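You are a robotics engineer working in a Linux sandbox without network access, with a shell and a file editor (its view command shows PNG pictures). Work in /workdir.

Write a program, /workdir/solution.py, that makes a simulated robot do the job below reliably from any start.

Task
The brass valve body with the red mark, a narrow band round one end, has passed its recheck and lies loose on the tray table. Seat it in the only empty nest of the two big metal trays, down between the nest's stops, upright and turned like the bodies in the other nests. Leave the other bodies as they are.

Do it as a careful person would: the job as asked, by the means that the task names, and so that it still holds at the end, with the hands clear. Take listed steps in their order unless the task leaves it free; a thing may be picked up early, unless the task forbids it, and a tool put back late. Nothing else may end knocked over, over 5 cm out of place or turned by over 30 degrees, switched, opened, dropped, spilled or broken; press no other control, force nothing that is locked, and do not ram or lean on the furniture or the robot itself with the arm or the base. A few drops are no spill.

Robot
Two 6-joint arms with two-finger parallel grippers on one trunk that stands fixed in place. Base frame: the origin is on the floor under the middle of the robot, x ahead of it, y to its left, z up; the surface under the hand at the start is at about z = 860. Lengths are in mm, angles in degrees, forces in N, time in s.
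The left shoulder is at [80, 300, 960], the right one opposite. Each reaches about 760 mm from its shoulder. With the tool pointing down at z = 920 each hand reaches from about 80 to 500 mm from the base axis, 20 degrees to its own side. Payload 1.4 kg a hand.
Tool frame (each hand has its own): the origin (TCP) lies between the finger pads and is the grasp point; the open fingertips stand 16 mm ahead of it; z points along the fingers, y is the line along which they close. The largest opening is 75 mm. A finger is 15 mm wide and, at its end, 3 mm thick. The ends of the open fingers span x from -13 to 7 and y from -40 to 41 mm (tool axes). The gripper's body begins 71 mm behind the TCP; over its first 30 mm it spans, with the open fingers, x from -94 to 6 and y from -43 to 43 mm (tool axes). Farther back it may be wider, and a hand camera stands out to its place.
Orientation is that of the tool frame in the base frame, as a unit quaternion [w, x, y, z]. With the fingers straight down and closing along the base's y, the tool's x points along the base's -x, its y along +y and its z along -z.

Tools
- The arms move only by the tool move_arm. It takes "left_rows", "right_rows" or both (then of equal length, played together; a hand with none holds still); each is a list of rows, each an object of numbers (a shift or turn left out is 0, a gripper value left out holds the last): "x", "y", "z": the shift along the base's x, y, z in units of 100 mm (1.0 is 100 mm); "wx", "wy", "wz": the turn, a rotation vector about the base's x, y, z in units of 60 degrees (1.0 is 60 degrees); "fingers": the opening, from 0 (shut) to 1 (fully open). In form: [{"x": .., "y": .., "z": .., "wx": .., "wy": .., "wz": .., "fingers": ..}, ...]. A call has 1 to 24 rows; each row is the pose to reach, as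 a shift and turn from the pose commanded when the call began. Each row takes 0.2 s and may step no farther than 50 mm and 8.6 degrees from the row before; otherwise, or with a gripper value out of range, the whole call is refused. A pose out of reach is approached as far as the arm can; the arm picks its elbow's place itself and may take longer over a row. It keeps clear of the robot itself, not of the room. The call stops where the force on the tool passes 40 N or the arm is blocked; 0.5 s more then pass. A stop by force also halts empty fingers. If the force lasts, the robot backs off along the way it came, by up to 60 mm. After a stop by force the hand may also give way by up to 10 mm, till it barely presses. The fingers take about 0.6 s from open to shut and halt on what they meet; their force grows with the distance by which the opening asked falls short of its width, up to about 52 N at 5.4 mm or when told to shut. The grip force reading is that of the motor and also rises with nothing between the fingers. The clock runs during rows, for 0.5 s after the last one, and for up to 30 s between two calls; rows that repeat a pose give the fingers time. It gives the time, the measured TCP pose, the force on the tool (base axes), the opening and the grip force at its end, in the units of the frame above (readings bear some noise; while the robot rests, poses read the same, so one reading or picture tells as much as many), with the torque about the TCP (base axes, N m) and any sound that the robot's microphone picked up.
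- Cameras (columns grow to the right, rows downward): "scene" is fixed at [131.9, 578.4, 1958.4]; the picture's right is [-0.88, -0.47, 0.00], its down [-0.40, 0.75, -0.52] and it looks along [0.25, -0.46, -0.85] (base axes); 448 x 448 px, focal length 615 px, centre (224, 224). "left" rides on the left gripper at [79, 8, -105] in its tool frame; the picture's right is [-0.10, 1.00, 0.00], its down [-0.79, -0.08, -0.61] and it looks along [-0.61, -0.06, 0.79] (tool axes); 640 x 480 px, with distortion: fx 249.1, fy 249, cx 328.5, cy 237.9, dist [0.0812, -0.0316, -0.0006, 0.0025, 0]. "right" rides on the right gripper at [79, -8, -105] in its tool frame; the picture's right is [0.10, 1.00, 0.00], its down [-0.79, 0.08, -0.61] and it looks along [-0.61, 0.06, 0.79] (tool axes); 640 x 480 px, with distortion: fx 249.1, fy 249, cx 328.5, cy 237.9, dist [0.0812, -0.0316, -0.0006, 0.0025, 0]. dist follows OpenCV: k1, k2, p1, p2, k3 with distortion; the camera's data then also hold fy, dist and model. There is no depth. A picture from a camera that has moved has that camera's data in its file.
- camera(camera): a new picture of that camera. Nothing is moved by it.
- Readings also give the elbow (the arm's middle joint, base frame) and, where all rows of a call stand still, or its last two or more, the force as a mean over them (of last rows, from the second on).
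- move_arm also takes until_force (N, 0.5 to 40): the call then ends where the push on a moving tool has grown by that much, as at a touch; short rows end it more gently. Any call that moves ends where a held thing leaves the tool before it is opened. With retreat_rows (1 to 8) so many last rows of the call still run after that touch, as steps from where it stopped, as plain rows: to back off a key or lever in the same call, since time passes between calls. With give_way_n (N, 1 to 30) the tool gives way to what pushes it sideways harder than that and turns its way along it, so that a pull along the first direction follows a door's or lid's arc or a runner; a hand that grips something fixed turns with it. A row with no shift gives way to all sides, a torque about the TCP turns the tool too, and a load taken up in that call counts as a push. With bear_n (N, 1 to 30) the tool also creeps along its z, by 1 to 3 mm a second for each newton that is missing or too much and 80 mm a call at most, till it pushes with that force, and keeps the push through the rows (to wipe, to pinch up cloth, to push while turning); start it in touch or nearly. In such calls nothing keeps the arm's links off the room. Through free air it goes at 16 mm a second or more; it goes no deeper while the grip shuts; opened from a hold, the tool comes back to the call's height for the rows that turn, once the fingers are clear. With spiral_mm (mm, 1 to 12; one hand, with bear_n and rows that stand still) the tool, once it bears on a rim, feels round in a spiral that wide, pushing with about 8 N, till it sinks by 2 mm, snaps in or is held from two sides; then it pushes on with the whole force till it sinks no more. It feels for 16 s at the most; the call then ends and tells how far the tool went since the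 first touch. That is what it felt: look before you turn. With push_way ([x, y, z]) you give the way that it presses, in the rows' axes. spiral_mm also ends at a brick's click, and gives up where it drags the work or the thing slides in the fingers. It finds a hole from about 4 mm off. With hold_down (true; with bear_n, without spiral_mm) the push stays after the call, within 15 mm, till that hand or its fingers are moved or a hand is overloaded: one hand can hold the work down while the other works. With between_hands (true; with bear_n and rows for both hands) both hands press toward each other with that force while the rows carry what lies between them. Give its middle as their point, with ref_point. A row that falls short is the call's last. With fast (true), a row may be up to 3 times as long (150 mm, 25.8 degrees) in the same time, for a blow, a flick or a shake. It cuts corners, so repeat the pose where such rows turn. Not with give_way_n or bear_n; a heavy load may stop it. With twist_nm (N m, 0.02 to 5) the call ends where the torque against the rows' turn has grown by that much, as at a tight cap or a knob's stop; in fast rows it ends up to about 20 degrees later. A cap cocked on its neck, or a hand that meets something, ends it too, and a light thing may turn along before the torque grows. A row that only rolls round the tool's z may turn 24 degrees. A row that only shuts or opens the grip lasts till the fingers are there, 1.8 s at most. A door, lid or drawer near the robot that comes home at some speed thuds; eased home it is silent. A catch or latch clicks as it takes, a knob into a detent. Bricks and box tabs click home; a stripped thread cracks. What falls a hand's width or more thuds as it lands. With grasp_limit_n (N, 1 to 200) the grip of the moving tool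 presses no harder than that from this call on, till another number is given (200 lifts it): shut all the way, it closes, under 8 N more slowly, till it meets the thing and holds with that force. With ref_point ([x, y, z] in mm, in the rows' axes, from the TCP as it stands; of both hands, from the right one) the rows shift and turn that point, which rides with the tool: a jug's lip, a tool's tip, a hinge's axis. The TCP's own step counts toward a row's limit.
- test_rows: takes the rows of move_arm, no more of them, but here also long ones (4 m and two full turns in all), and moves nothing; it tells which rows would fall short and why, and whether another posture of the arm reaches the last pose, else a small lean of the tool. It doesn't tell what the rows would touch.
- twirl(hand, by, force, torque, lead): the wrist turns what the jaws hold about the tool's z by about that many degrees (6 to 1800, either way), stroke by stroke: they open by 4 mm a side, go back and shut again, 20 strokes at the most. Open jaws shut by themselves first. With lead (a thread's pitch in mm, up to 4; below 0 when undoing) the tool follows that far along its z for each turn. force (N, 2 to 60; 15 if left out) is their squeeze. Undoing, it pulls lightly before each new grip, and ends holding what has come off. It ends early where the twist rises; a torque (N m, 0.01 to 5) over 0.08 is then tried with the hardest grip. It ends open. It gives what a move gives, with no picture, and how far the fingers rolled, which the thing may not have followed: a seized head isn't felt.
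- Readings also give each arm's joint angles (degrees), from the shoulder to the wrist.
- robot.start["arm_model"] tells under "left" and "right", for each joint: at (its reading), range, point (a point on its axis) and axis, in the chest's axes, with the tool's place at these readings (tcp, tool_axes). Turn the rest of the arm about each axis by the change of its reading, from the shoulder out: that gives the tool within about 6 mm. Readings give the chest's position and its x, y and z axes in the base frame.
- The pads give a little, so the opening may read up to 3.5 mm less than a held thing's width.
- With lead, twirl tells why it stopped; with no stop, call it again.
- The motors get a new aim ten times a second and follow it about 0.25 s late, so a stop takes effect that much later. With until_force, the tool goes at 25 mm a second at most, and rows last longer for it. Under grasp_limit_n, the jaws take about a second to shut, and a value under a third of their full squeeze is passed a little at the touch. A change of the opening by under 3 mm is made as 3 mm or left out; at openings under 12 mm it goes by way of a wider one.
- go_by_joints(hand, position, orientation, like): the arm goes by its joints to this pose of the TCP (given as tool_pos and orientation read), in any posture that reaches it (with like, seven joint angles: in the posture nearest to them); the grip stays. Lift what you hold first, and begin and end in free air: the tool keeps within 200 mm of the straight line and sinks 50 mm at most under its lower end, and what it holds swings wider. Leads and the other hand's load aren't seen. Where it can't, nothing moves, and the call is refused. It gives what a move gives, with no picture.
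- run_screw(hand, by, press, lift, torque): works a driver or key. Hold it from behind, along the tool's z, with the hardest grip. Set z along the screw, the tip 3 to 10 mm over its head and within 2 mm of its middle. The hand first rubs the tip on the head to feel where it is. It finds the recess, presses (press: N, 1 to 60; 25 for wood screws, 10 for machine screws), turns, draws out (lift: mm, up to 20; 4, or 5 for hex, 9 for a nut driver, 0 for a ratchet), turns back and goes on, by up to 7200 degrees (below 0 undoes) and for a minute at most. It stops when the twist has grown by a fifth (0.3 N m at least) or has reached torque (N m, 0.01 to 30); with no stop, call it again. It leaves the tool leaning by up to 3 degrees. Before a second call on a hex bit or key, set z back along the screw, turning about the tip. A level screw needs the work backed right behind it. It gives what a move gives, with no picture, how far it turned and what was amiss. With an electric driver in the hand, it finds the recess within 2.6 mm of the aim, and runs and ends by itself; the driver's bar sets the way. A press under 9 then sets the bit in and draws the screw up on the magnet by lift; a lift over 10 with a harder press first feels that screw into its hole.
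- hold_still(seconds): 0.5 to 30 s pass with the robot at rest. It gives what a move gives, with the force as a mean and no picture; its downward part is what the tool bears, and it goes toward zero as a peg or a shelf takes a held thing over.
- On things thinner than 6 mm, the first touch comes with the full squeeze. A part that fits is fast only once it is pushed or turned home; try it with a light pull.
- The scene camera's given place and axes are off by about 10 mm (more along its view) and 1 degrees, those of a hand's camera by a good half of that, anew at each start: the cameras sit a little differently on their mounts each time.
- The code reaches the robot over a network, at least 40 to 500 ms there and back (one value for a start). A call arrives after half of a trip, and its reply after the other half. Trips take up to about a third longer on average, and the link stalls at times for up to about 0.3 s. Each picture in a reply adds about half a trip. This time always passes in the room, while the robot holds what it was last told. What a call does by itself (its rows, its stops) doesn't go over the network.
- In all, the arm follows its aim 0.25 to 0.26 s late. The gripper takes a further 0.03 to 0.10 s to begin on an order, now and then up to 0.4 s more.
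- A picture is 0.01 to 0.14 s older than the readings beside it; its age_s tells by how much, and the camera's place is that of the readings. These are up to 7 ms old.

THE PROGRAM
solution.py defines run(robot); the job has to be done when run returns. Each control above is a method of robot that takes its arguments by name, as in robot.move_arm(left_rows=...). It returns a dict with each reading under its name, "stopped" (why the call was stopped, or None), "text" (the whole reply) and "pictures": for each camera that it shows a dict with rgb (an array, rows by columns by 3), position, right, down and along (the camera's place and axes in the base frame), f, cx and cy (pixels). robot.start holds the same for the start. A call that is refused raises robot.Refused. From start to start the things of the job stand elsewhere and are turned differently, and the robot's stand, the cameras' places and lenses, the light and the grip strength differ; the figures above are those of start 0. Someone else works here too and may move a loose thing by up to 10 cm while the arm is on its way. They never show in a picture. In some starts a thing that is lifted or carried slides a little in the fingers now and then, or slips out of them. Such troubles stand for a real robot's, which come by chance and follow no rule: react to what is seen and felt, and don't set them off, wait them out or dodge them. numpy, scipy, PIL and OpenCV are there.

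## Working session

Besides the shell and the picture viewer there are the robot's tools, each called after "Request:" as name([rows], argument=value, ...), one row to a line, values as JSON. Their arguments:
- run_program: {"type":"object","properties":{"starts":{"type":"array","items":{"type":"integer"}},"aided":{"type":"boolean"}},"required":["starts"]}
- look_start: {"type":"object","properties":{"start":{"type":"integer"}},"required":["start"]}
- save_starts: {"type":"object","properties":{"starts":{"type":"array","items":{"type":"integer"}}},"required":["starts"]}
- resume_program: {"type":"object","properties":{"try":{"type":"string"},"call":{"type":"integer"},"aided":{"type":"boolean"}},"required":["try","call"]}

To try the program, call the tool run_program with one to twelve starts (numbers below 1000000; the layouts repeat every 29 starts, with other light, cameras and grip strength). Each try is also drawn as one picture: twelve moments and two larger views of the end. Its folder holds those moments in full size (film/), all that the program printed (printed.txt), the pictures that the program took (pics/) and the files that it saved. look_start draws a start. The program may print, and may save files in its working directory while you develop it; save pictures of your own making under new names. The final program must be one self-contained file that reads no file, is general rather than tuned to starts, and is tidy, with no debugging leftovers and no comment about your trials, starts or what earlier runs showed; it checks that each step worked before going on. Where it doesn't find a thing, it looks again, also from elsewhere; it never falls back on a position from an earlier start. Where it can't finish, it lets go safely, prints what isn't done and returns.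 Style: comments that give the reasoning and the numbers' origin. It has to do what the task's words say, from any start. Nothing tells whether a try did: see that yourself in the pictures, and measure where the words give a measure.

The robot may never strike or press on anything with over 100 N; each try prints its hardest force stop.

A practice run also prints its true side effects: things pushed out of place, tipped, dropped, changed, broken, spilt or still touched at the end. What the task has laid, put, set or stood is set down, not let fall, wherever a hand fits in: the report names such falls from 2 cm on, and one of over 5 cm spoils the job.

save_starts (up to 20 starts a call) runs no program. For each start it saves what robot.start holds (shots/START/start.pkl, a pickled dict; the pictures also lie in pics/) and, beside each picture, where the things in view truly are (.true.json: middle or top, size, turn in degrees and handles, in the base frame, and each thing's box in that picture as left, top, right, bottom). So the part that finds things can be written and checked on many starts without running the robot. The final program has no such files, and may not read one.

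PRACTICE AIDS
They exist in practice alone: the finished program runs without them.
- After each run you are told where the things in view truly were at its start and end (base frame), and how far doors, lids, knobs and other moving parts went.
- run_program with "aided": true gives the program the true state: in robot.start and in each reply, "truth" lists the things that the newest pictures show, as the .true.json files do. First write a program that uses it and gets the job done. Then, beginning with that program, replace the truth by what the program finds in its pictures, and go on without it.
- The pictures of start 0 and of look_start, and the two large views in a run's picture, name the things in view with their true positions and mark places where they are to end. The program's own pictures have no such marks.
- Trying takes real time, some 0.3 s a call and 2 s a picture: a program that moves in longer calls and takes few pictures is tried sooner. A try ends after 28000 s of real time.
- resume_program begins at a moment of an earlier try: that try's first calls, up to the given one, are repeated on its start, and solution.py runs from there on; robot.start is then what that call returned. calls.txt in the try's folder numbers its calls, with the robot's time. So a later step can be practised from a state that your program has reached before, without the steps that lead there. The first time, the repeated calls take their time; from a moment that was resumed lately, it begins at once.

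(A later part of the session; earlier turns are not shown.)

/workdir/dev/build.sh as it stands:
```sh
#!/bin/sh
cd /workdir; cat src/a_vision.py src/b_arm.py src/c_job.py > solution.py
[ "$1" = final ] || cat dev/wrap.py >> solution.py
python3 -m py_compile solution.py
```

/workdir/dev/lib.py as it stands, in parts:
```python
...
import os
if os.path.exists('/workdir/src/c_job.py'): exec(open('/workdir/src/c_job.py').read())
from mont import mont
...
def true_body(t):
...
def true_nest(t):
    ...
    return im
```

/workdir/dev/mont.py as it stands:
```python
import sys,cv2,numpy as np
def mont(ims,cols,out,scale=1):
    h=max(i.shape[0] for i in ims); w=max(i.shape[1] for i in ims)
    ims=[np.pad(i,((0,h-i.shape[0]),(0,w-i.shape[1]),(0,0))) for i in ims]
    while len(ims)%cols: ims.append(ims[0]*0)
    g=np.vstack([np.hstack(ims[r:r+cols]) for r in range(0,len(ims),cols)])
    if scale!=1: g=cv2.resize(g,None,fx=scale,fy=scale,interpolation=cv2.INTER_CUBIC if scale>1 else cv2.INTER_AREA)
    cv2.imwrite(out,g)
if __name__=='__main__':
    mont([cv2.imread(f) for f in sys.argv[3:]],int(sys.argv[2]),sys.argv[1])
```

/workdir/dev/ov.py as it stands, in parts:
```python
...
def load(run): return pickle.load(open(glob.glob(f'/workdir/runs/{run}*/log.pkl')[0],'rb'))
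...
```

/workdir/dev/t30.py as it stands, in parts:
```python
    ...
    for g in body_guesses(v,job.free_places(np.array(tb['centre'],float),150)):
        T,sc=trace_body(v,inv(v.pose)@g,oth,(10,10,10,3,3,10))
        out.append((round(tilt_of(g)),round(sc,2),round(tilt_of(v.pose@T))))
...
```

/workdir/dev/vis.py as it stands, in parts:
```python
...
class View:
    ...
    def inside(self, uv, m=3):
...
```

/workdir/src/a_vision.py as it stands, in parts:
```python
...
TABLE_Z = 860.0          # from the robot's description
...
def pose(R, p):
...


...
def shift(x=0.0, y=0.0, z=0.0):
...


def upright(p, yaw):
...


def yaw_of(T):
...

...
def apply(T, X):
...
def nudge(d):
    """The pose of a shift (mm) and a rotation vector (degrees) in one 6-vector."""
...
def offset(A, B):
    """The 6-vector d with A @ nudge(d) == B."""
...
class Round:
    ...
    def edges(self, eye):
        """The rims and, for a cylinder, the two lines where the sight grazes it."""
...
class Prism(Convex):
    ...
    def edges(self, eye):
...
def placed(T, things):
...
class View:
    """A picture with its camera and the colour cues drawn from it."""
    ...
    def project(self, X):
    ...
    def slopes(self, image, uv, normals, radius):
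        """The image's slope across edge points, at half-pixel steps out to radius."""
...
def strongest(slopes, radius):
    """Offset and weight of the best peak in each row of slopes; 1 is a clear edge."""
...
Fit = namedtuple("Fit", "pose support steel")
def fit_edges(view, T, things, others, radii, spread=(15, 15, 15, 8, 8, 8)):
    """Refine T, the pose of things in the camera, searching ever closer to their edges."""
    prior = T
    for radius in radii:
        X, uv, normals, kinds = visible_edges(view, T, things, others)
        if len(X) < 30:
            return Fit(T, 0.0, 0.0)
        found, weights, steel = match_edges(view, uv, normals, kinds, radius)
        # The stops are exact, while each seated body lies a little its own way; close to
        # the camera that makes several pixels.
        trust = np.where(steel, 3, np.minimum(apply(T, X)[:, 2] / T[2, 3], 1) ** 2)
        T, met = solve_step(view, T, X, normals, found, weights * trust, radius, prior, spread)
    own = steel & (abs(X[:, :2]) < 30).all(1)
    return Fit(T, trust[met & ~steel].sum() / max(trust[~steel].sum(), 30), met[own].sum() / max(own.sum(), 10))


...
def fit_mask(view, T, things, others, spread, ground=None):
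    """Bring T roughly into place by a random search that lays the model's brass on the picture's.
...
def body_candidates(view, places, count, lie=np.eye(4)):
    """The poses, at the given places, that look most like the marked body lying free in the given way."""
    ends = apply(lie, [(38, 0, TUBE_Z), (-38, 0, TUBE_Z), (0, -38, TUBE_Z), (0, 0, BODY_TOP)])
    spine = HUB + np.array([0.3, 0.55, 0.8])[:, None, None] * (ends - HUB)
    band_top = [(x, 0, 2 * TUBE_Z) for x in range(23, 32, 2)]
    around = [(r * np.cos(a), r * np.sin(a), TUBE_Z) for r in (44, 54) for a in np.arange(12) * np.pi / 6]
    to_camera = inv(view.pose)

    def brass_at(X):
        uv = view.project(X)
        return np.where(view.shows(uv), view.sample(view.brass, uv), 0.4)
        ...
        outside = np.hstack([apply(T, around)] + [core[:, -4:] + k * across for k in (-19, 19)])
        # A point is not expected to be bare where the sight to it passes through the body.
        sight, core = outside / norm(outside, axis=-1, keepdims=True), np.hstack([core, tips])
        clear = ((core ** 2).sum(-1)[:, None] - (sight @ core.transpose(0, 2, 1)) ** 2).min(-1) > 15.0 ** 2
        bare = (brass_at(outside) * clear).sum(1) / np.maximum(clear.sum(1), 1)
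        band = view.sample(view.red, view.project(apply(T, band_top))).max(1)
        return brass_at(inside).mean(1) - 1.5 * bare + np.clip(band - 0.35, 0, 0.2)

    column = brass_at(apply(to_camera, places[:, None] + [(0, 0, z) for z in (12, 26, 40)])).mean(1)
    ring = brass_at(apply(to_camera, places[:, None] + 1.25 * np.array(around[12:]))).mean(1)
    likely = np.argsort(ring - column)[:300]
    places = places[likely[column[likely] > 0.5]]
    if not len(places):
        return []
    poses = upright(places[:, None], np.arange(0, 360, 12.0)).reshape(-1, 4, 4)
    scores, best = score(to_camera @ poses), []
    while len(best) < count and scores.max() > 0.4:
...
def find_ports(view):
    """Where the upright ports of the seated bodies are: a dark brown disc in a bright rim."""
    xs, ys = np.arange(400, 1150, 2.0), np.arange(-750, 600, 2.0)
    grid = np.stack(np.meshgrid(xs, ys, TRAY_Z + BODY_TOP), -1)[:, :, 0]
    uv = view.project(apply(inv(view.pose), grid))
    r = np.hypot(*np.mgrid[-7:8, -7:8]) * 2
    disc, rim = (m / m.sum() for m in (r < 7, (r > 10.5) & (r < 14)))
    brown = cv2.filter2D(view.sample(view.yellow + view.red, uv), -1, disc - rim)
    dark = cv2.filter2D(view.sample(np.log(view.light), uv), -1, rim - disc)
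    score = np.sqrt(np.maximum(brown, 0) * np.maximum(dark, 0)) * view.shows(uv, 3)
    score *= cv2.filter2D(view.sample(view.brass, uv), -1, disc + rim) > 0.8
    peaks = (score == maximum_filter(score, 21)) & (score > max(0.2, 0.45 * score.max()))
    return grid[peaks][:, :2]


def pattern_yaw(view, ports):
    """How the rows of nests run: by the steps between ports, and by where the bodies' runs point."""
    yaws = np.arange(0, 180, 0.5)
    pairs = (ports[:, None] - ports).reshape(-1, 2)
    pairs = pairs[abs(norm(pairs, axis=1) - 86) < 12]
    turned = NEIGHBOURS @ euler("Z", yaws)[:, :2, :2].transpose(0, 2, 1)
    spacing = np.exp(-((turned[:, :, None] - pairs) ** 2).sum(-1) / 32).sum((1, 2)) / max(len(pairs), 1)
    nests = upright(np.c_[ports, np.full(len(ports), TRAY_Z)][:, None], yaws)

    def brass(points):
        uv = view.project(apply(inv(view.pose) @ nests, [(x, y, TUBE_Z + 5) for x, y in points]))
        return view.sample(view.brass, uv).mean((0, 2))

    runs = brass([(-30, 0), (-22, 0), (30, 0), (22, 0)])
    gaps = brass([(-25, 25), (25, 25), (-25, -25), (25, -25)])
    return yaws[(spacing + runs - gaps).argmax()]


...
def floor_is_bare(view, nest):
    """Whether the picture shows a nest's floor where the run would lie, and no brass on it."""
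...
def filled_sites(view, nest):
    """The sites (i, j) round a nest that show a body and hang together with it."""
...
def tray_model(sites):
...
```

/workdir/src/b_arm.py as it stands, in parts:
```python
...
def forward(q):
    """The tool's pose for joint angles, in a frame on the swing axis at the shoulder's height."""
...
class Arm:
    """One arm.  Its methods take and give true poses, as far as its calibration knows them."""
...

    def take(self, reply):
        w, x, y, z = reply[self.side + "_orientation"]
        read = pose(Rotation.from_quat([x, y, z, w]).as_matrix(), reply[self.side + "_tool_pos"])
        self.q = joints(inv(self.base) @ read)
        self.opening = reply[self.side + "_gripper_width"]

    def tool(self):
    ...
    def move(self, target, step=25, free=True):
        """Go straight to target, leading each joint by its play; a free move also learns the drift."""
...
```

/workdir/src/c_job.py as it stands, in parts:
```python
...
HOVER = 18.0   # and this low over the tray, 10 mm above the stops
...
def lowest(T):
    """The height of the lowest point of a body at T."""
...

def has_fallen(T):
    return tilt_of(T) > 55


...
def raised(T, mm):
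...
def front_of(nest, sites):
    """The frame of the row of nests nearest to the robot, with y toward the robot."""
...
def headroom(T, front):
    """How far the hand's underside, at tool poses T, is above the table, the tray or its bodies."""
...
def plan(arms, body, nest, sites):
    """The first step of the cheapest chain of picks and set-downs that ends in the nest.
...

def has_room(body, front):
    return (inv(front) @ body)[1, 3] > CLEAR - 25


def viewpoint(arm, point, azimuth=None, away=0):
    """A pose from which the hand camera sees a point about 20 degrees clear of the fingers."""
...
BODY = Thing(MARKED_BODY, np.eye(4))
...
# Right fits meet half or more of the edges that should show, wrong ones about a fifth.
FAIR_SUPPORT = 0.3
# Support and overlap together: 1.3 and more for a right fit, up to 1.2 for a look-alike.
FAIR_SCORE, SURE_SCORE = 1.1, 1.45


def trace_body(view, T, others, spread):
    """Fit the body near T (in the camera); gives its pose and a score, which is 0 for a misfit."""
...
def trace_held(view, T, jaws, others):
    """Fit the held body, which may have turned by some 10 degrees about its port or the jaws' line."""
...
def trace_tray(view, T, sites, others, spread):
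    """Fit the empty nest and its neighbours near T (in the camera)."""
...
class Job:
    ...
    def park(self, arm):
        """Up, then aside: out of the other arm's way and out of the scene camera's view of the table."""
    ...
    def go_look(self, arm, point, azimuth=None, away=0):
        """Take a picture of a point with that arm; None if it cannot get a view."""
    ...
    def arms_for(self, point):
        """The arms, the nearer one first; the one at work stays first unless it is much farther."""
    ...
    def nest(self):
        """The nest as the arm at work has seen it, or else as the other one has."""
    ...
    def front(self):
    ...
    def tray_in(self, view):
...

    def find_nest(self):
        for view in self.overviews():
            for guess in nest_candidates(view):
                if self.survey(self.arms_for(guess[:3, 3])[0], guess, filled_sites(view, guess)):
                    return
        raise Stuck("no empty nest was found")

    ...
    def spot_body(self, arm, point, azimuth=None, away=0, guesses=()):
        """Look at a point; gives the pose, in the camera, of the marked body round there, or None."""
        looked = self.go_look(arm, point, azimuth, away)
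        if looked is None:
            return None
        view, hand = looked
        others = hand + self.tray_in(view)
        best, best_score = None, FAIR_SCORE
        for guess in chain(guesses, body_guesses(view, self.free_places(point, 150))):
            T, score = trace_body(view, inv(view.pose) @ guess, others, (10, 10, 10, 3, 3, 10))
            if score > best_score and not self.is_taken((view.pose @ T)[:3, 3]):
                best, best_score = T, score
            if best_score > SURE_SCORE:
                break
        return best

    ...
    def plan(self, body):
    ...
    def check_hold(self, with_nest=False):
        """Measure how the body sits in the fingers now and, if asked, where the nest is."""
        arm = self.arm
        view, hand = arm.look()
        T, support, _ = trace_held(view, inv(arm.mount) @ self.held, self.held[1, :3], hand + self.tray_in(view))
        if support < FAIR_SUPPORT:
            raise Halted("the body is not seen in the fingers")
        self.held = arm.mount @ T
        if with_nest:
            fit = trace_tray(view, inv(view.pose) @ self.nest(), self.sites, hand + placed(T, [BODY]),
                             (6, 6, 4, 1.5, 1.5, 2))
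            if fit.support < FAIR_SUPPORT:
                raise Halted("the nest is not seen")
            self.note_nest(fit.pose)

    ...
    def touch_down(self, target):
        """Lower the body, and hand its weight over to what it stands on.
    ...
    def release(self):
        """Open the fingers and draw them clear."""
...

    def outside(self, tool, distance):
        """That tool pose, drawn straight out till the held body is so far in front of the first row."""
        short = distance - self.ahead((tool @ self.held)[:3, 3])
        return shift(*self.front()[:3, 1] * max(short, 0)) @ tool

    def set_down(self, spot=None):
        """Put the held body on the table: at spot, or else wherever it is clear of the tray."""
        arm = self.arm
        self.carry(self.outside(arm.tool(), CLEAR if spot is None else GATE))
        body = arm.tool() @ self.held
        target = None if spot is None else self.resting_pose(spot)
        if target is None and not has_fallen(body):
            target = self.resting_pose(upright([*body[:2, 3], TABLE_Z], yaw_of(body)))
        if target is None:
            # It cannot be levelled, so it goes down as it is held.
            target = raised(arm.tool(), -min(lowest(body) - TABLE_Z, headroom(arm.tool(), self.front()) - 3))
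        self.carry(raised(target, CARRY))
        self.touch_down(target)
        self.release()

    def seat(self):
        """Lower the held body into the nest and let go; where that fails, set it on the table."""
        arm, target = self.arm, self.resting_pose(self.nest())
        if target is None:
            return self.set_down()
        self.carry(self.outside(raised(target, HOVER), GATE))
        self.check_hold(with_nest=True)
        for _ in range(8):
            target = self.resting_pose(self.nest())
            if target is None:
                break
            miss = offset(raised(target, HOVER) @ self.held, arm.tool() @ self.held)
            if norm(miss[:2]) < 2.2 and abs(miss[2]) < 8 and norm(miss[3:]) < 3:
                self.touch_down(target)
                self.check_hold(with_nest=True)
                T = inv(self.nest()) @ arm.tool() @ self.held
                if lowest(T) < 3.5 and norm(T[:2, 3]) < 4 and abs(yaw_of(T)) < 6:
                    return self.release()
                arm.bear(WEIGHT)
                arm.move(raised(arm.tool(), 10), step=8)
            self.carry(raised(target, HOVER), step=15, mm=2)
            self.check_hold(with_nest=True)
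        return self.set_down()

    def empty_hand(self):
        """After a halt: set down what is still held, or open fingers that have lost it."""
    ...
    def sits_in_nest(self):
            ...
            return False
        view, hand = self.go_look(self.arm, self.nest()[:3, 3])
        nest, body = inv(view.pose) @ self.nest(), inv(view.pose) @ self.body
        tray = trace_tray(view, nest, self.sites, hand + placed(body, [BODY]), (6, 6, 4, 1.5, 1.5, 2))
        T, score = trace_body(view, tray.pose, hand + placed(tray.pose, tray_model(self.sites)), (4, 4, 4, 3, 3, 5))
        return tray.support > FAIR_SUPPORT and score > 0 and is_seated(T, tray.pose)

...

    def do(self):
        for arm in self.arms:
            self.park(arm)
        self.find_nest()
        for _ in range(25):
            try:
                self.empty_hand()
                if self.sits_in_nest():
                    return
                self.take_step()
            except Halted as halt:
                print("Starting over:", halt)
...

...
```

Request:
run_program(starts=[30,51,57,31,35,37,39,40,42,43], aided=true)

```text
start 30: the program ran to its end; ended at 153 s after 71 calls; force stops 0; side effects: none; picture: runs/018_start30/film.png
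truly, at the start (base frame, mm): red-marked valve body middle [459.0, -65.0, 885.0], turned 47.0 degrees; empty tray nest top [741.0, 11.0, 880.0], turned 90.0 degrees; brass valve body middle [746.0, -268.0, 905.0], turned 92.0 degrees; brass valve body middle [746.0, -451.0, 905.0], turned 90.0 degrees; brass valve body middle [746.0, -128.0, 905.0], turned 91.0 degrees; brass valve body middle [790.0, -199.0, 905.0], turned 89.0 degrees; brass valve body middle [835.0, -269.0, 905.0], turned 88.0 degrees; brass valve body middle [790.0, -522.0, 905.0], turned 89.0 degrees; brass valve body middle [790.0, 81.0, 905.0], turned 92.0 degrees
truly, at the end (base frame, mm): red-marked valve body middle [745.0, 15.0, 905.0], turned 91.0 degrees; empty tray nest top [741.0, 11.0, 880.0], turned 90.0 degrees
Starting over: stopped in row 6 (left hand): the held thing left the tool; the commanded pose is now the measured one
Starting over: stopped in row 5 (left hand): the held thing left the tool; the commanded pose is now the measured one
The marked body is seated in the nest.
picks 3 pics 20 ['SEATED True [ 2.3 -1.3 -0.3  0.1  0.5  1. ]']

start 51: the program ran to its end; ended at 163 s after 64 calls; force stops 0; side effects: none; picture: runs/018_start51/film.png
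truly, at the start (base frame, mm): red-marked valve body middle [514.0, -180.0, 885.0], turned 36.0 degrees; empty tray nest top [658.0, 108.0, 880.0], turned 135.0 degrees; brass valve body middle [643.0, 192.0, 905.0], turned 137.0 degrees; brass valve body middle [707.0, 254.0, 905.0], turned 134.0 degrees; brass valve body middle [724.0, 174.0, 905.0], turned 136.0 degrees; brass valve body middle [770.0, 318.0, 905.0], turned 134.0 degrees; brass valve body middle [787.0, 237.0, 905.0], turned 136.0 degrees; brass valve body middle [742.0, 93.0, 905.0], turned 136.0 degrees; brass valve body middle [805.0, 156.0, 905.0], turned 135.0 degrees; brass valve body middle [833.0, 381.0, 905.0], turned 134.0 degrees; brass valve body middle [850.0, 300.0, 905.0], turned 137.0 degrees
truly, at the end (base frame, mm): red-marked valve body middle [663.0, 113.0, 905.0], turned 135.0 degrees; empty tray nest top [658.0, 108.0, 880.0], turned 135.0 degrees; brass valve body middle [643.0, 192.0, 905.0], turned 137.0 degrees; brass valve body middle [707.0, 254.0, 905.0], turned 134.0 degrees
Starting over: stopped in row 8 (right hand): the held thing left the tool; the commanded pose is now the measured one
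The marked body is seated in the nest.
picks 2 pics 19 ['SEATED True [-0.2 -3.3  0.4  0.3  0.1  0.3]']

start 57: the program ran to its end; ended at 154 s after 70 calls; force stops 0; side effects: none; picture: runs/018_start57/film.png
truly, at the start (base frame, mm): red-marked valve body middle [619.0, -147.0, 885.0], turned -35.0 degrees; empty tray nest top [658.0, 178.0, 880.0], turned 135.0 degrees; brass valve body middle [643.0, 263.0, 905.0], turned 137.0 degrees; brass valve body middle [707.0, 325.0, 905.0], turned 134.0 degrees; brass valve body middle [724.0, 245.0, 905.0], turned 136.0 degrees; brass valve body middle [742.0, 163.0, 905.0], turned 136.0 degrees; brass valve body middle [770.0, 388.0, 905.0], turned 134.0 degrees; brass valve body middle [787.0, 308.0, 905.0], turned 136.0 degrees; brass valve body middle [805.0, 227.0, 905.0], turned 135.0 degrees; brass valve body middle [759.0, 83.0, 905.0], turned 136.0 degrees
truly, at the end (base frame, mm): red-marked valve body middle [662.0, 183.0, 905.0], turned 134.0 degrees; empty tray nest top [658.0, 178.0, 880.0], turned 135.0 degrees; brass valve body middle [643.0, 263.0, 905.0], turned 137.0 degrees; brass valve body middle [707.0, 325.0, 905.0], turned 134.0 degrees
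The marked body is seated in the nest.
picks 2 pics 20 ['SEATED True [ 0.  -2.2  0.4  0.1  0.1 -0.8]']

start 31: the program ran to its end; ended at 151 s after 62 calls; force stops 0; side effects: none; picture: runs/018_start31/film.png
truly, at the start (base frame, mm): red-marked valve body middle [451.0, -78.0, 885.0], turned -55.0 degrees; empty tray nest top [641.0, 11.0, 880.0], turned 90.0 degrees; brass valve body middle [646.0, -268.0, 905.0], turned 92.0 degrees; brass valve body middle [646.0, -451.0, 905.0], turned 90.0 degrees; brass valve body middle [690.0, -381.0, 905.0], turned 91.0 degrees; brass valve body middle [646.0, -128.0, 905.0], turned 91.0 degrees; brass valve body middle [690.0, -199.0, 905.0], turned 89.0 degrees; brass valve body middle [735.0, -269.0, 905.0], turned 88.0 degrees; brass valve body middle [690.0, 81.0, 905.0], turned 92.0 degrees; brass valve body middle [690.0, -522.0, 905.0], turned 89.0 degrees; brass valve body middle [735.0, -451.0, 905.0], turned 92.0 degrees; brass valve body middle [735.0, -130.0, 905.0], turned 89.0 degrees; brass valve body middle [646.0, -592.0, 905.0], turned 88.0 degrees; brass valve body middle [690.0, -59.0, 905.0], turned 91.0 degrees; brass valve body middle [780.0, -382.0, 905.0], turned 91.0 degrees; brass valve body middle [780.0, -200.0, 905.0], turned 88.0 degrees
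truly, at the end (base frame, mm): red-marked valve body middle [644.0, 8.0, 905.0], turned 91.0 degrees; empty tray nest top [641.0, 11.0, 880.0], turned 90.0 degrees; brass valve body middle [646.0, -451.0, 905.0], turned 90.0 degrees; brass valve body middle [646.0, -268.0, 905.0], turned 92.0 degrees; brass valve body middle [690.0, -381.0, 905.0], turned 91.0 degrees; brass valve body middle [646.0, -592.0, 905.0], turned 88.0 degrees; brass valve body middle [690.0, -522.0, 905.0], turned 89.0 degrees; brass valve body middle [646.0, -128.0, 905.0], turned 91.0 degrees; brass valve body middle [690.0, -199.0, 905.0], turned 89.0 degrees
The marked body is seated in the nest.
picks 2 pics 18 ['SEATED True [-1.7  0.1 -0.3  0.1 -0.2  0.6]']

start 35: the program ran to its end; ended at 98 s after 40 calls; force stops 0; side effects: none; picture: runs/018_start35/film.png
truly, at the start (base frame, mm): red-marked valve body middle [500.0, -42.0, 885.0], turned 72.0 degrees; empty tray nest top [641.0, 11.0, 880.0], turned 90.0 degrees; brass valve body middle [646.0, -268.0, 905.0], turned 92.0 degrees; brass valve body middle [646.0, -451.0, 905.0], turned 90.0 degrees; brass valve body middle [646.0, -128.0, 905.0], turned 91.0 degrees; brass valve body middle [690.0, -199.0, 905.0], turned 89.0 degrees; brass valve body middle [735.0, -269.0, 905.0], turned 88.0 degrees; brass valve body middle [690.0, 81.0, 905.0], turned 92.0 degrees; brass valve body middle [690.0, -522.0, 905.0], turned 89.0 degrees; brass valve body middle [735.0, -451.0, 905.0], turned 92.0 degrees; brass valve body middle [735.0, -130.0, 905.0], turned 89.0 degrees; brass valve body middle [690.0, -59.0, 905.0], turned 91.0 degrees; brass valve body middle [646.0, -592.0, 905.0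], turned 88.0 degrees; brass valve body middle [780.0, -200.0, 905.0], turned 88.0 degrees; brass valve body middle [824.0, -268.0, 905.0], turned 92.0 degrees; brass valve body middle [780.0, -522.0, 905.0], turned 89.0 degrees
truly, at the end (base frame, mm): red-marked valve body middle [647.0, 10.0, 905.0], turned 93.0 degrees; empty tray nest top [641.0, 11.0, 880.0], turned 90.0 degrees; brass valve body middle [646.0, -451.0, 905.0], turned 90.0 degrees; brass valve body middle [646.0, -268.0, 905.0], turned 92.0 degrees; brass valve body middle [690.0, -381.0, 905.0], turned 91.0 degrees; brass valve body middle [646.0, -592.0, 905.0], turned 88.0 degrees; brass valve body middle [690.0, -522.0, 905.0], turned 89.0 degrees; brass valve body middle [646.0, -128.0, 905.0], turned 91.0 degrees; brass valve body middle [690.0, -199.0, 905.0], turned 89.0 degrees; brass valve body middle [735.0, -451.0, 905.0], turned 92.0 degrees
The marked body is seated in the nest.
picks 1 pics 13 ['SEATED True [-0.4 -1.1  0.5  0.   0.2  2.1]']

start 37: the program ran to its end; ended at 139 s after 68 calls; force stops 0; side effects: none; picture: runs/018_start37/film.png
truly, at the start (base frame, mm): red-marked valve body middle [368.0, -132.0, 885.0], turned -155.0 degrees; empty tray nest top [641.0, -39.0, 880.0], turned 90.0 degrees; brass valve body middle [646.0, -318.0, 905.0], turned 92.0 degrees; brass valve body middle [646.0, -178.0, 905.0], turned 91.0 degrees; brass valve body middle [690.0, -249.0, 905.0], turned 89.0 degrees; brass valve body middle [690.0, -431.0, 905.0], turned 91.0 degrees; brass valve body middle [646.0, -501.0, 905.0], turned 90.0 degrees; brass valve body middle [735.0, -319.0, 905.0], turned 88.0 degrees; brass valve body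 middle [690.0, -109.0, 905.0], turned 91.0 degrees; brass valve body middle [735.0, -180.0, 905.0], turned 89.0 degrees; brass valve body middle [780.0, -250.0, 905.0], turned 88.0 degrees; brass valve body middle [735.0, -501.0, 905.0], turned 92.0 degrees; brass valve body middle [690.0, -572.0, 905.0], turned 89.0 degrees; brass valve body middle [690.0, 31.0, 905.0], turned 92.0 degrees; brass valve body middle [780.0, -432.0, 905.0], turned 91.0 degrees; brass valve body middle [824.0, -318.0, 905.0], turned 92.0 degrees
truly, at the end (base frame, mm): red-marked valve body middle [647.0, -39.0, 905.0], turned 90.0 degrees; empty tray nest top [641.0, -39.0, 880.0], turned 90.0 degrees; brass valve body middle [646.0, -318.0, 905.0], turned 92.0 degrees; brass valve body middle [646.0, -501.0, 905.0], turned 90.0 degrees; brass valve body middle [690.0, -431.0, 905.0], turned 91.0 degrees; brass valve body middle [646.0, -178.0, 905.0], turned 91.0 degrees; brass valve body middle [690.0, -249.0, 905.0], turned 89.0 degrees
The marked body is seated in the nest.
picks 2 pics 20 ['SEATED True [ 0.2 -2.1  0.2  0.2  0.1  0.2]']

start 39: the program ran to its end; ended at 187 s after 76 calls; force stops 0; side effects: none; picture: runs/018_start39/film.png
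truly, at the start (base frame, mm): red-marked valve body middle [521.0, -70.0, 885.0], turned -78.0 degrees; empty tray nest top [641.0, 11.0, 880.0], turned 90.0 degrees; brass valve body middle [646.0, -268.0, 905.0], turned 92.0 degrees; brass valve body middle [646.0, -451.0, 905.0], turned 90.0 degrees; brass valve body middle [646.0, -128.0, 905.0], turned 91.0 degrees; brass valve body middle [690.0, -381.0, 905.0], turned 91.0 degrees; brass valve body middle [690.0, -199.0, 905.0], turned 89.0 degrees; brass valve body middle [735.0, -269.0, 905.0], turned 88.0 degrees; brass valve body middle [690.0, 81.0, 905.0], turned 92.0 degrees; brass valve body middle [690.0, -522.0, 905.0], turned 89.0 degrees; brass valve body middle [735.0, -451.0, 905.0], turned 92.0 degrees; brass valve body middle [735.0, -130.0, 905.0], turned 89.0 degrees; brass valve body middle [690.0, -59.0, 905.0], turned 91.0 degrees; brass valve body middle [646.0, -592.0, 905.0], turned 88.0 degrees; brass valve body middle [780.0, -200.0, 905.0], turned 88.0 degrees; brass valve body middle [824.0, -268.0, 905.0], turned 92.0 degrees
truly, at the end (base frame, mm): red-marked valve body middle [645.0, 6.0, 905.0], turned 91.0 degrees; empty tray nest top [641.0, 11.0, 880.0], turned 90.0 degrees; brass valve body middle [646.0, -451.0, 905.0], turned 90.0 degrees; brass valve body middle [646.0, -268.0, 905.0], turned 92.0 degrees; brass valve body middle [690.0, -381.0, 905.0], turned 91.0 degrees; brass valve body middle [646.0, -592.0, 905.0], turned 88.0 degrees; brass valve body middle [690.0, -522.0, 905.0], turned 89.0 degrees; brass valve body middle [646.0, -128.0, 905.0], turned 91.0 degrees; brass valve body middle [690.0, -199.0, 905.0], turned 89.0 degrees
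The marked body is seated in the nest.
picks 2 pics 20 ['SEATED True [-2.9 -0.4 -0.1 -0.1 -0.2  0.4]']

start 40: the program ran to its end; ended at 188 s after 93 calls; force stops 0; side effects: none; picture: runs/018_start40/film.png
truly, at the start (base frame, mm): red-marked valve body middle [341.0, -95.0, 885.0], turned -116.0 degrees; empty tray nest top [641.0, -39.0, 880.0], turned 90.0 degrees; brass valve body middle [646.0, -318.0, 905.0], turned 92.0 degrees; brass valve body middle [646.0, -178.0, 905.0], turned 91.0 degrees; brass valve body middle [690.0, -249.0, 905.0], turned 89.0 degrees; brass valve body middle [646.0, -501.0, 905.0], turned 90.0 degrees; brass valve body middle [690.0, -431.0, 905.0], turned 91.0 degrees; brass valve body middle [735.0, -319.0, 905.0], turned 88.0 degrees; brass valve body middle [690.0, -109.0, 905.0], turned 91.0 degrees; brass valve body middle [735.0, -180.0, 905.0], turned 89.0 degrees; brass valve body middle [780.0, -250.0, 905.0], turned 88.0 degrees; brass valve body middle [735.0, -501.0, 905.0], turned 92.0 degrees; brass valve body middle [690.0, 31.0, 905.0], turned 92.0 degrees; brass valve body middle [690.0, -572.0, 905.0], turned 89.0 degrees; brass valve body middle [780.0, -432.0, 905.0], turned 91.0 degrees; brass valve body middle [646.0, -642.0, 905.0], turned 88.0 degrees
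truly, at the end (base frame, mm): red-marked valve body middle [646.0, -39.0, 905.0], turned 91.0 degrees; empty tray nest top [641.0, -39.0, 880.0], turned 90.0 degrees; brass valve body middle [646.0, -318.0, 905.0], turned 92.0 degrees; brass valve body middle [646.0, -501.0, 905.0], turned 90.0 degrees; brass valve body middle [690.0, -431.0, 905.0], turned 91.0 degrees; brass valve body middle [646.0, -178.0, 905.0], turned 91.0 degrees; brass valve body middle [690.0, -249.0, 905.0], turned 89.0 degrees; brass valve body middle [690.0, -572.0, 905.0], turned 89.0 degrees; brass valve body middle [735.0, -319.0, 905.0], turned 88.0 degrees; brass valve body middle [646.0, -642.0, 905.0], turned 88.0 degrees
The marked body is seated in the nest.
picks 2 pics 24 ['SEATED True [-0.1 -0.3  0.5  0.1  0.2  0.3]']

start 42: the program ran to its end; ended at 100 s after 42 calls; force stops 0; side effects: none; picture: runs/018_start42/film.png
truly, at the start (base frame, mm): red-marked valve body middle [528.0, -28.0, 885.0], turned 98.0 degrees; empty tray nest top [641.0, 111.0, 880.0], turned 90.0 degrees; brass valve body middle [646.0, -351.0, 905.0], turned 90.0 degrees; brass valve body middle [646.0, -168.0, 905.0], turned 92.0 degrees; brass valve body middle [690.0, -281.0, 905.0], turned 91.0 degrees; brass valve body middle [646.0, -492.0, 905.0], turned 88.0 degrees; brass valve body middle [690.0, -422.0, 905.0], turned 89.0 degrees; brass valve body middle [690.0, 181.0, 905.0], turned 92.0 degrees; brass valve body middle [735.0, -351.0, 905.0], turned 92.0 degrees; brass valve body middle [690.0, -99.0, 905.0], turned 89.0 degrees; brass valve body middle [735.0, -169.0, 905.0], turned 88.0 degrees; brass valve body middle [646.0, -28.0, 905.0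], turned 91.0 degrees; brass valve body middle [780.0, -282.0, 905.0], turned 91.0 degrees; brass valve body middle [735.0, -491.0, 905.0], turned 90.0 degrees; brass valve body middle [735.0, 111.0, 905.0], turned 91.0 degrees; brass valve body middle [690.0, -561.0, 905.0], turned 89.0 degrees
truly, at the end (base frame, mm): red-marked valve body middle [649.0, 110.0, 905.0], turned 89.0 degrees; empty tray nest top [641.0, 111.0, 880.0], turned 90.0 degrees; brass valve body middle [646.0, -351.0, 905.0], turned 90.0 degrees; brass valve body middle [646.0, -492.0, 905.0], turned 88.0 degrees; brass valve body middle [690.0, -422.0, 905.0], turned 89.0 degrees; brass valve body middle [690.0, -281.0, 905.0], turned 91.0 degrees; brass valve body middle [646.0, -168.0, 905.0], turned 92.0 degrees; brass valve body middle [646.0, -630.0, 905.0], turned 91.0 degrees; brass valve body middle [690.0, -561.0, 905.0], turned 89.0 degrees; brass valve body middle [735.0, -351.0, 905.0], turned 92.0 degrees; brass valve body middle [690.0, 181.0, 905.0], turned 92.0 degrees
The marked body is seated in the nest.
picks 1 pics 13 ['SEATED True [ 0.3 -2.1  1.2  0.2 -0.4 -0.7]']

start 43: the program ran to its end; ended at 123 s after 62 calls; force stops 0; side effects: none; picture: runs/018_start43/film.png
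truly, at the start (base frame, mm): red-marked valve body middle [399.0, 70.0, 885.0], turned -60.0 degrees; empty tray nest top [641.0, 61.0, 880.0], turned 90.0 degrees; brass valve body middle [646.0, -218.0, 905.0], turned 92.0 degrees; brass valve body middle [646.0, -401.0, 905.0], turned 90.0 degrees; brass valve body middle [690.0, -149.0, 905.0], turned 89.0 degrees; brass valve body middle [646.0, -78.0, 905.0], turned 91.0 degrees; brass valve body middle [690.0, -472.0, 905.0], turned 89.0 degrees; brass valve body middle [690.0, 131.0, 905.0], turned 92.0 degrees; brass valve body middle [646.0, -542.0, 905.0], turned 88.0 degrees; brass valve body middle [735.0, -219.0, 905.0], turned 88.0 degrees; brass valve body middle [735.0, -401.0, 905.0], turned 92.0 degrees; brass valve body middle [780.0, -332.0, 905.0], turned 91.0 degrees; brass valve body middle [735.0, -80.0, 905.0], turned 89.0 degrees; brass valve body middle [780.0, -150.0, 905.0], turned 88.0 degrees; brass valve body middle [735.0, -541.0, 905.0], turned 90.0 degrees; brass valve body middle [690.0, -9.0, 905.0], turned 91.0 degrees
truly, at the end (base frame, mm): red-marked valve body middle [646.0, 62.0, 905.0], turned 90.0 degrees; empty tray nest top [641.0, 61.0, 880.0], turned 90.0 degrees; brass valve body middle [646.0, -401.0, 905.0], turned 90.0 degrees; brass valve body middle [646.0, -218.0, 905.0], turned 92.0 degrees; brass valve body middle [646.0, -542.0, 905.0], turned 88.0 degrees; brass valve body middle [690.0, -331.0, 905.0], turned 91.0 degrees; brass valve body middle [690.0, -472.0, 905.0], turned 89.0 degrees; brass valve body middle [735.0, -401.0, 905.0], turned 92.0 degrees
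The marked body is seated in the nest.
picks 2 pics 18 ['SEATED True [ 1.3 -1.   0.3  0.2 -0.2  0.2]']
```

```bash
cd /workdir; cat > dev/endseq.py <<'E'
# true against seen offsets of the body in the nest over the last pictures of each run
exec(open('/workdir/dev/ov.py').read().split("if __name__")[0])
import re
for run in sys.argv[1:]:
    run=run.rstrip('/').split('/')[-1]; L=load(run); t=open(f'/workdir/runs/{run}/trace.txt').read().split('\n')
    N=next(true_nest(e[3]) for e in L if e[0]=='pic' and true_nest(e[3]) is not None)
    rows=[]
    for l in t:
        if l.startswith('#pic'): i=int(l.split()[1])
        m=re.search(r'(?:in nest|SEATED \w+) \[([^\]]*)\]',l)
        if m:
            b=[a for a in L[i][3] if a['name'].startswith('red')][0]
            c=apply(inv(N),b['centre'])-[0,-12.5,25.3]
            rows.append((c,np.array(m.group(1).split(),float)))
    print(run[4:].ljust(8),' | '.join('T%5.1f %5.1f S%5.1f %5.1f'%(c[0],c[1],s[0],s[1]) for c,s in rows[-3:]),'turn',re.findall(r'turn (\d+) lean \d+ nest','\n'.join(t))[-1])
E
python3 dev/endseq.py runs/016* runs/017* runs/018*
```

```text
start17  T  0.0  -1.3 S  0.0  -0.1 | T  2.0  -2.3 S  1.2  -2.8 | T  2.0  -2.3 S  2.2  -1.8 turn 240
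start21  T -1.0  -0.3 S -0.9  -0.3 | T  0.0   0.7 S  0.4  -0.3 | T  0.0  -0.3 S  0.6  -0.0 turn 250
start1   T -1.0   3.7 S -1.7   0.3 | T  2.0   1.7 S  0.3  -3.3 | T  1.0  -2.3 S  1.2  -2.2 turn 250
start23  T -1.0  -0.3 S  0.1   0.3 | T -1.0  -1.3 S  0.1  -2.4 | T -2.0  -1.3 S -1.5  -1.6 turn 300
start24  T -3.0   2.7 S -1.0   0.9 | T -4.0   0.7 S -0.4   1.8 | T -3.0   0.7 S -2.4  -0.4 turn 320
start25  T -1.0   0.7 S -0.7  -1.4 | T  2.0   0.7 S  2.9  -0.6 | T  2.0   0.7 S  1.7  -0.1 turn 270
start26  T -3.0   1.7 S -1.0   1.1 | T -3.0   0.7 S -0.5  -1.4 | T -3.0  -0.3 S -1.7  -0.9 turn 300
start27  T  1.0   1.7 S -0.2  -0.2 | T  3.0   1.7 S  0.8  -1.4 | T  3.0  -0.3 S  2.1  -1.1 turn 240
start30  T  4.0   2.7 S  0.8  -1.8 | T  5.0   2.7 S  1.2  -2.7 | T  4.0   0.7 S  2.3  -1.3 turn 240
start31  T -2.0   0.7 S -0.2  -1.0 | T -3.0   2.7 S -1.3   0.7 | T -3.0   1.7 S -1.7   0.1 turn 300
start35  T -1.0  -0.3 S  0.2  -0.1 | T -1.0  -0.3 S  0.7  -1.6 | T -1.0  -1.3 S -0.4  -1.1 turn 300
start37  T  1.0   0.7 S  1.3   1.4 | T  0.0  -1.3 S  0.0  -1.7 | T  0.0  -1.3 S  0.2  -2.1 turn 290
start39  T -2.0   0.7 S -0.1  -0.9 | T -5.0   1.7 S -2.3   0.5 | T -5.0   0.7 S -2.9  -0.4 turn 320
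start40  T  0.0  -0.3 S  0.1   0.6 | T  0.0  -1.3 S  0.8  -1.7 | T  0.0  -0.3 S -0.1  -0.3 turn 290
start42  T -1.0   0.7 S  0.3   1.5 | T -1.0  -3.3 S -0.4  -2.8 | T -1.0  -3.3 S  0.3  -2.1 turn 250
start43  T -1.0  -1.3 S -0.7  -0.4 | T  1.0  -0.3 S  0.6  -1.6 | T  1.0  -0.3 S  1.3  -1.0 turn 250
start51  T  0.7  -0.2 S  0.4   0.0 | T -0.7  -3.1 S -1.0  -3.7 | T  0.0  -2.4 S -0.2  -3.3 turn 240
start57  T -1.4  -1.0 S -1.5  -0.5 | T  0.7  -1.7 S -0.3  -2.4 | T  0.7  -1.7 S  0.0  -2.2 turn 240
```

```bash
cd /workdir; cat > dev/bias.py <<'E'
exec(open('/workdir/dev/ov.py').read().split("if __name__")[0])
import re
R=[]
for run in sys.argv[1:]:
    run=run.rstrip('/').split('/')[-1]
    if run=='015_start21': continue
    L=load(run); t=open(f'/workdir/runs/{run}/trace.txt').read().split('\n')
    N=next(true_nest(e[3]) for e in L if e[0]=='pic' and true_nest(e[3]) is not None)
    rows=[]
    for l in t:
        if l.startswith('#pic'): i=int(l.split()[1])
        m=re.search(r'in nest \[([^\]]*)\]',l)
        if m:
            s=np.array(m.group(1).split(),float)
            b=[a for a in L[i][3] if a['name'].startswith('red')][0]
            if norm(s[:2])>10 or b['tilt']>4: continue
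            S=apply(nudge(s),[0,-12.5,25.3]); c=apply(inv(N),b['centre'])
            d=apply(inv(N),np.array(L[i][2]['position']))[:2]; d=-d/norm(d)
            rows.append([*(c-S),*d])
    if rows: R.append(np.mean(rows,0))
R=np.array(R); print(len(R))
A=np.zeros((2*len(R),3)); A[::2,0]=1; A[1::2,1]=1; A[::2,2]=R[:,3]; A[1::2,2]=R[:,4]
y=R[:,:2].ravel(); x=np.linalg.lstsq(A,y,rcond=None)[0]; print('offset x,y, along view',x.round(2),'rms before',y.std().round(2),np.sqrt((y**2).mean()).round(2),'after',(y-A@x).std().round(2),'z',R[:,2].mean().round(2),R[:,2].std().round(2))
x=np.linalg.lstsq(A[:,2:],y,rcond=None)[0]; print('only along',x,(y-A[:,2:]@x).std())
E
python3 dev/bias.py runs/015* runs/016* runs/017* runs/018*
```

```text
18
offset x,y, along view [-0.5 -0.8 -1.8] rms before 1.62 1.62 after 1.31 z -0.13 0.61
only along [-1.2] 1.337760504196584
```

```bash
cd /workdir; python3 - <<'E'
p='src/c_job.py'; s=open(p).read()
s=s.replace('''                self.touch_down(target)
                self.check_hold(with_nest=True)
                T = inv(self.nest()) @ arm.tool() @ self.held
                if lowest(T) < 3.5 and norm(T[:2, 3]) < 4 and abs(yaw_of(T)) < 6:
                    return self.release()
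''','''                self.touch_down(target)
                if self.centre_in_nest():
                    return self.release()
''')
s=s.replace('''    def seat(self):
''','''    def centre_in_nest(self):
        """Slide the lowered body toward the nest's middle; true if it is down between the stops."""
        for may_slide in (True, True, False):
            self.check_hold(with_nest=True)
            T = inv(self.nest()) @ self.arm.tool() @ self.held
            # On top of a stop it would be 8 mm up.
            down, miss = lowest(T) < 3.5, T[:2, 3]
            if not (may_slide and down and norm(miss) > 2.2):
                return down and norm(miss) < 4 and abs(yaw_of(T)) < 6
            self.arm.move(shift(*self.nest()[:3, :2] @ -miss) @ self.arm.tool(), step=6, free=False)

    def seat(self):
''')
s=s.replace('''        view, hand = self.go_look(self.arm, self.nest()[:3, 3])
        nest, body''','''        point = self.nest()[:3, 3]
        looked = self.go_look(self.arms_for(point)[0], point)
        if looked is None:
            return False
        view, hand = looked
        nest, body''')
s=s.replace('''    def find_nest(self):
        for view''','''    def find_nest(self):
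        for arm in self.arms:
            self.park(arm)
        for view''')
s=s.replace('''        for arm in self.arms:
            self.park(arm)
        self.find_nest()
        for _ in range(25):
            try:
                self.empty_hand()
''','''        for _ in range(25):
            try:
                self.empty_hand()
                if not self.nest_seen:
                    self.find_nest()
''')
open(p,'w').write(s)
E
cat > dev/t34.py <<'E'
exec(open('/workdir/dev/lib.py').read())
sites=[(i,j) for i in range(-4,2) for j in range(5) if (i+j)%2==0 and (i,j)!=(0,0)]
rng=np.random.default_rng(0); n=0; steps=[]
for i in range(29):
    s=pickle.load(open(f'shots/{i}/start.pkl','rb')); t=json.load(open(f'shots/{i}/pics/000_scene.true.json'))['things']
    class R: start=s
    arms=[Arm(R,'left'),Arm(R,'right')]; B0,N=true_body(t),true_nest(t); F=front_of(N,sites)
    for a in np.arange(12)*np.pi/6:
        B=upright(B0[:3,3]+[100*np.cos(a),100*np.sin(a),0],yaw_of(B0)+rng.uniform(-20,20))
        out=(inv(F)@B)[1,3]
        if out<85 or out>340: continue
        n+=1; p=B[:3,3]; A=sorted(arms,key=lambda arm:norm(arm.base[:3,3]-p)); msg=''
        if viewpoint(A[0],p,None,90) is None: msg+=' noview'
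        try:
            st=plan(A,B,N,sites)
            if viewpoint(st.arm,p,yaw_of(B)+st.turn) is None: msg+=' noview2'
            if st.spot is None and viewpoint(st.arm,N[:3,3],None,70) is None: msg+=' nonestview'
        except Stuck: msg+=' STUCK'
        if msg: print(i,p[:2].round(),round(yaw_of(B)),round(out),msg)
print(n)
E
OMP_NUM_THREADS=1 python3 dev/t34.py
```

```text
296
```

```bash
cd /workdir; dev/build.sh final; awk 'length>108 {print FILENAME":"FNR": "length": "$0}' src/*.py; python3 -m pyflakes solution.py 2>&1 | head; python3 - <<'E'
import re,ast
s=open('/workdir/solution.py').read(); t=ast.parse(s)
names=set()
for n in ast.walk(t):
    if isinstance(n,(ast.FunctionDef,ast.ClassDef)): names.add(n.name)
for n in t.body:
    if isinstance(n,ast.Assign):
        for x in ast.walk(n.targets[0]):
            if isinstance(x,ast.Name): names.add(x.id)
print([n for n in names if len(re.findall(r'\b'+n+r'\b',s))<2])
E
```

```text
src/a_vision.py:415: 112:     return Fit(T, trust[met & ~steel].sum() / max(trust[~steel].sum(), 30), met[own].sum() / max(own.sum(), 10))
src/a_vision.py:484: 110:     return brass[own < other].sum() / ((own < other).sum() + brass[np.isinf(own) & np.isinf(other)].sum() + 1)
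src/a_vision.py:657: 110:     tries = pose(np.eye(3), np.stack(np.meshgrid(span, span, np.arange(-15, 16, 3.0)), -1).reshape(-1, 3)) @ T
src/a_vision.py:662: 113:         found, weights = strongest(view.slopes(light, view.project(apply(T, X)), normals, radius) / 0.08, radius)
src/b_arm.py:95: 109:         self.given_mount = self.mount = inv(self.base @ forward(self.q)) @ View(start["pictures"][side]).pose
src/b_arm.py:110: 112:         """0 for tool poses well inside the joints' ranges, 1 near their ends, infinite within spare degrees."""
src/b_arm.py:205: 117:                 errors.append(np.r_[np.degrees(T[:2, 2]) / sighting.doubt, T[2, 3] - sighting.level] / (1 + age / 3))
src/c_job.py:211: 110:     fits = [fit_edges(view, fit_mask(view, T, things, others, spread, on_tray), things, others, (5, 3, 2, 2))]
src/c_job.py:296: 110:         fits = [trace_tray(view, inv(view.pose) @ guess @ shift(x, y), sites, hand, (15, 15, 10, 2.5, 2.5, 3))
src/c_job.py:299: 109:         if best.support < FAIR_SUPPORT or best.steel < 0.6 or not floor_is_bare(view, view.pose @ best.pose):
src/c_job.py:415: 110:         T, score = trace_body(view, inv(view.pose) @ self.body, hand + self.tray_in(view), (4, 4, 4, 2, 2, 4))
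src/c_job.py:468: 113:         T, support, _ = trace_held(view, inv(arm.mount) @ self.held, self.held[1, :3], hand + self.tray_in(view))
src/c_job.py:525: 109:             target = raised(arm.tool(), -min(lowest(body) - TABLE_Z, headroom(arm.tool(), self.front()) - 3))
src/c_job.py:584: 116:         T, score = trace_body(view, tray.pose, hand + placed(tray.pose, tray_model(self.sites)), (4, 4, 4, 3, 3, 5))
python3.13: No module named pyflakes
[]
```

```bash
cd /workdir; python3 - <<'E'
def edit(p,pairs):
    s=open(p).read()
    for a,b in pairs:
        assert s.count(a)==1,(p,a)
        s=s.replace(a,b)
    open(p,'w').write(s)
edit('src/a_vision.py',[
('''    return Fit(T, trust[met & ~steel].sum() / max(trust[~steel].sum(), 30), met[own].sum() / max(own.sum(), 10))
''','''    support = trust[met & ~steel].sum() / max(trust[~steel].sum(), 30)
    return Fit(T, support, met[own].sum() / max(own.sum(), 10))
'''),
('''    return brass[own < other].sum() / ((own < other).sum() + brass[np.isinf(own) & np.isinf(other)].sum() + 1)
''','''    inside, outside = own < other, np.isinf(own) & np.isinf(other)
    return brass[inside].sum() / (inside.sum() + brass[outside].sum() + 1)
'''),
('''    tries = pose(np.eye(3), np.stack(np.meshgrid(span, span, np.arange(-15, 16, 3.0)), -1).reshape(-1, 3)) @ T
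''','''    shifts = np.stack(np.meshgrid(span, span, np.arange(-15, 16, 3.0)), -1).reshape(-1, 3)
    tries = pose(np.eye(3), shifts) @ T
'''),
('''        found, weights = strongest(view.slopes(light, view.project(apply(T, X)), normals, radius) / 0.08, radius)
''','''        slopes = view.slopes(light, view.project(apply(T, X)), normals, radius)
        found, weights = strongest(slopes / 0.08, radius)
'''),
('''    """Refine T, the pose of things in the camera, searching ever closer to their edges."""
''','''    """Refine T, the pose of things in the camera, searching ever closer to their edges.

    radii are the search's widths in pixels; spread is how far T may be off, as for nudge.
    """
'''),
('''    """The poses, at the given places, that look most like the marked body lying free in the given way."""
''','''    """The poses at these places that look most like the marked body, upright or rolled by lie."""
'''),
('''    column = brass_at(apply(to_camera, places[:, None]''','''    # Only places with brass above them and bare ground round them are tried at every yaw.
    column = brass_at(apply(to_camera, places[:, None]'''),
('''    xs, ys = np.arange(400, 1150, 2.0), np.arange(-750, 600, 2.0)
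''','''    # The picture is resampled as a map, at 2 mm a cell, of the plane of the ports' rims.
    xs, ys = np.arange(400, 1150, 2.0), np.arange(-750, 600, 2.0)
'''),
('''    pairs = pairs[abs(norm(pairs, axis=1) - 86) < 12]
''','''    pairs = pairs[abs(norm(pairs, axis=1) - 86) < 12]  # neighbours are 83 or 89 mm apart
'''),
])
edit('src/b_arm.py',[
('''        self.given_mount = self.mount = inv(self.base @ forward(self.q)) @ View(start["pictures"][side]).pose
''','''        # The camera's pose in the tool frame: as the robot gives it, and as it is measured.
        self.given_mount = inv(self.base @ forward(self.q)) @ View(start["pictures"][side]).pose
        self.mount = self.given_mount
'''),
('''        """0 for tool poses well inside the joints' ranges, 1 near their ends, infinite within spare degrees."""
''','''        """0 for tool poses well inside the joints' ranges, about 1 near their ends, then infinite."""
'''),
('''                errors.append(np.r_[np.degrees(T[:2, 2]) / sighting.doubt, T[2, 3] - sighting.level] / (1 + age / 3))
''','''                tilt, height = np.degrees(T[:2, 2]), T[2, 3] - sighting.level
                errors.append(np.r_[tilt / sighting.doubt, height] / (1 + age / 3))
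'''),
('''    def take(self, reply):
''','''    def take(self, reply):
        """Note a reply's readings."""
'''),
])
edit('src/c_job.py',[
('''    fits = [fit_edges(view, fit_mask(view, T, things, others, spread, on_tray), things, others, (5, 3, 2, 2))]
''','''    rough = fit_mask(view, T, things, others, spread, on_tray)
    fits = [fit_edges(view, rough, things, others, (5, 3, 2, 2))]
'''),
('''        fits = [trace_tray(view, inv(view.pose) @ guess @ shift(x, y), sites, hand, (15, 15, 10, 2.5, 2.5, 3))
                for x, y in ((0, 0), (35, 0), (-35, 0), (0, 30), (0, -30))]
        best = max(fits, key=lambda fit: fit.support + fit.steel)
        if best.support < FAIR_SUPPORT or best.steel < 0.6 or not floor_is_bare(view, view.pose @ best.pose):
            return False
        self.sites = filled_sites(view, view.pose @ best.pose)
''','''        fits = [trace_tray(view, inv(view.pose) @ guess @ shift(x, y), sites, hand, ROUGHLY)
                for x, y in ((0, 0), (35, 0), (-35, 0), (0, 30), (0, -30))]
        best = max(fits, key=lambda fit: fit.support + fit.steel)
        nest = view.pose @ best.pose
        if best.support < FAIR_SUPPORT or best.steel < FAIR_STEEL or not floor_is_bare(view, nest):
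            return False
        self.sites = filled_sites(view, nest)
'''),
('''        T, score = trace_body(view, inv(view.pose) @ self.body, hand + self.tray_in(view), (4, 4, 4, 2, 2, 4))
''','''        others = hand + self.tray_in(view)
        T, score = trace_body(view, inv(view.pose) @ self.body, others, (4, 4, 4, 2, 2, 4))
'''),
('''        T, support, _ = trace_held(view, inv(arm.mount) @ self.held, self.held[1, :3], hand + self.tray_in(view))
''','''        others = hand + self.tray_in(view)
        T, support, _ = trace_held(view, inv(arm.mount) @ self.held, self.held[1, :3], others)
'''),
('''            fit = trace_tray(view, inv(view.pose) @ self.nest(), self.sites, hand + placed(T, [BODY]),
                             (6, 6, 4, 1.5, 1.5, 2))
''','''            others = hand + placed(T, [BODY])
            fit = trace_tray(view, inv(view.pose) @ self.nest(), self.sites, others, CLOSELY)
'''),
('''            target = raised(arm.tool(), -min(lowest(body) - TABLE_Z, headroom(arm.tool(), self.front()) - 3))
''','''            depth = min(lowest(body) - TABLE_Z, headroom(arm.tool(), self.front()) - 3)
            target = raised(arm.tool(), -depth)
'''),
('''        tray = trace_tray(view, nest, self.sites, hand + placed(body, [BODY]), (6, 6, 4, 1.5, 1.5, 2))
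        T, score = trace_body(view, tray.pose, hand + placed(tray.pose, tray_model(self.sites)), (4, 4, 4, 3, 3, 5))
''','''        tray = trace_tray(view, nest, self.sites, hand + placed(body, [BODY]), CLOSELY)
        others = hand + placed(tray.pose, tray_model(self.sites))
        T, score = trace_body(view, tray.pose, others, (4, 4, 4, 3, 3, 5))
'''),
('''FAIR_SUPPORT = 0.3
''','''FAIR_SUPPORT, FAIR_STEEL = 0.3, 0.6
'''),
('''FAIR_SCORE, SURE_SCORE = 1.1, 1.45
''','''FAIR_SCORE, SURE_SCORE = 1.1, 1.45
# How well the nest's pose is known (mm, degrees): from an overview, and once the arm has seen it.
ROUGHLY, CLOSELY = (15, 15, 10, 2.5, 2.5, 3), (6, 6, 4, 1.5, 1.5, 2)
'''),
('''def has_fallen(T):
    return''','''def has_fallen(T):
    """Whether the branch points up rather than the port."""
    return'''),
('''def has_room(body, front):
    return''','''def has_room(body, front):
    """Whether a fallen body can be rolled without meeting the tray."""
    return'''),
('''    def outside(self, tool, distance):''','''    def outside(self, tool, distance):'''),
('''            miss = offset(raised(target, HOVER) @ self.held, arm.tool() @ self.held)
''','''            # Half of the nest's play is allowed here; the rest is for the way down.
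            miss = offset(raised(target, HOVER) @ self.held, arm.tool() @ self.held)
'''),
('''    def do(self):
        for _ in range(25):
''','''    def do(self):
        """Each round begins by looking, so a slip or a body that was moved only costs another round."""
        for _ in range(25):
'''),
])
E
sed -i 's/trace_body(v,inv(v.pose)@g,oth/trace_body(v,inv(v.pose)@g,oth/' dev/t30.py; awk 'length>108 {print FILENAME":"FNR": "length}' src/*.py; dev/build.sh
```

```text
(no output)
```

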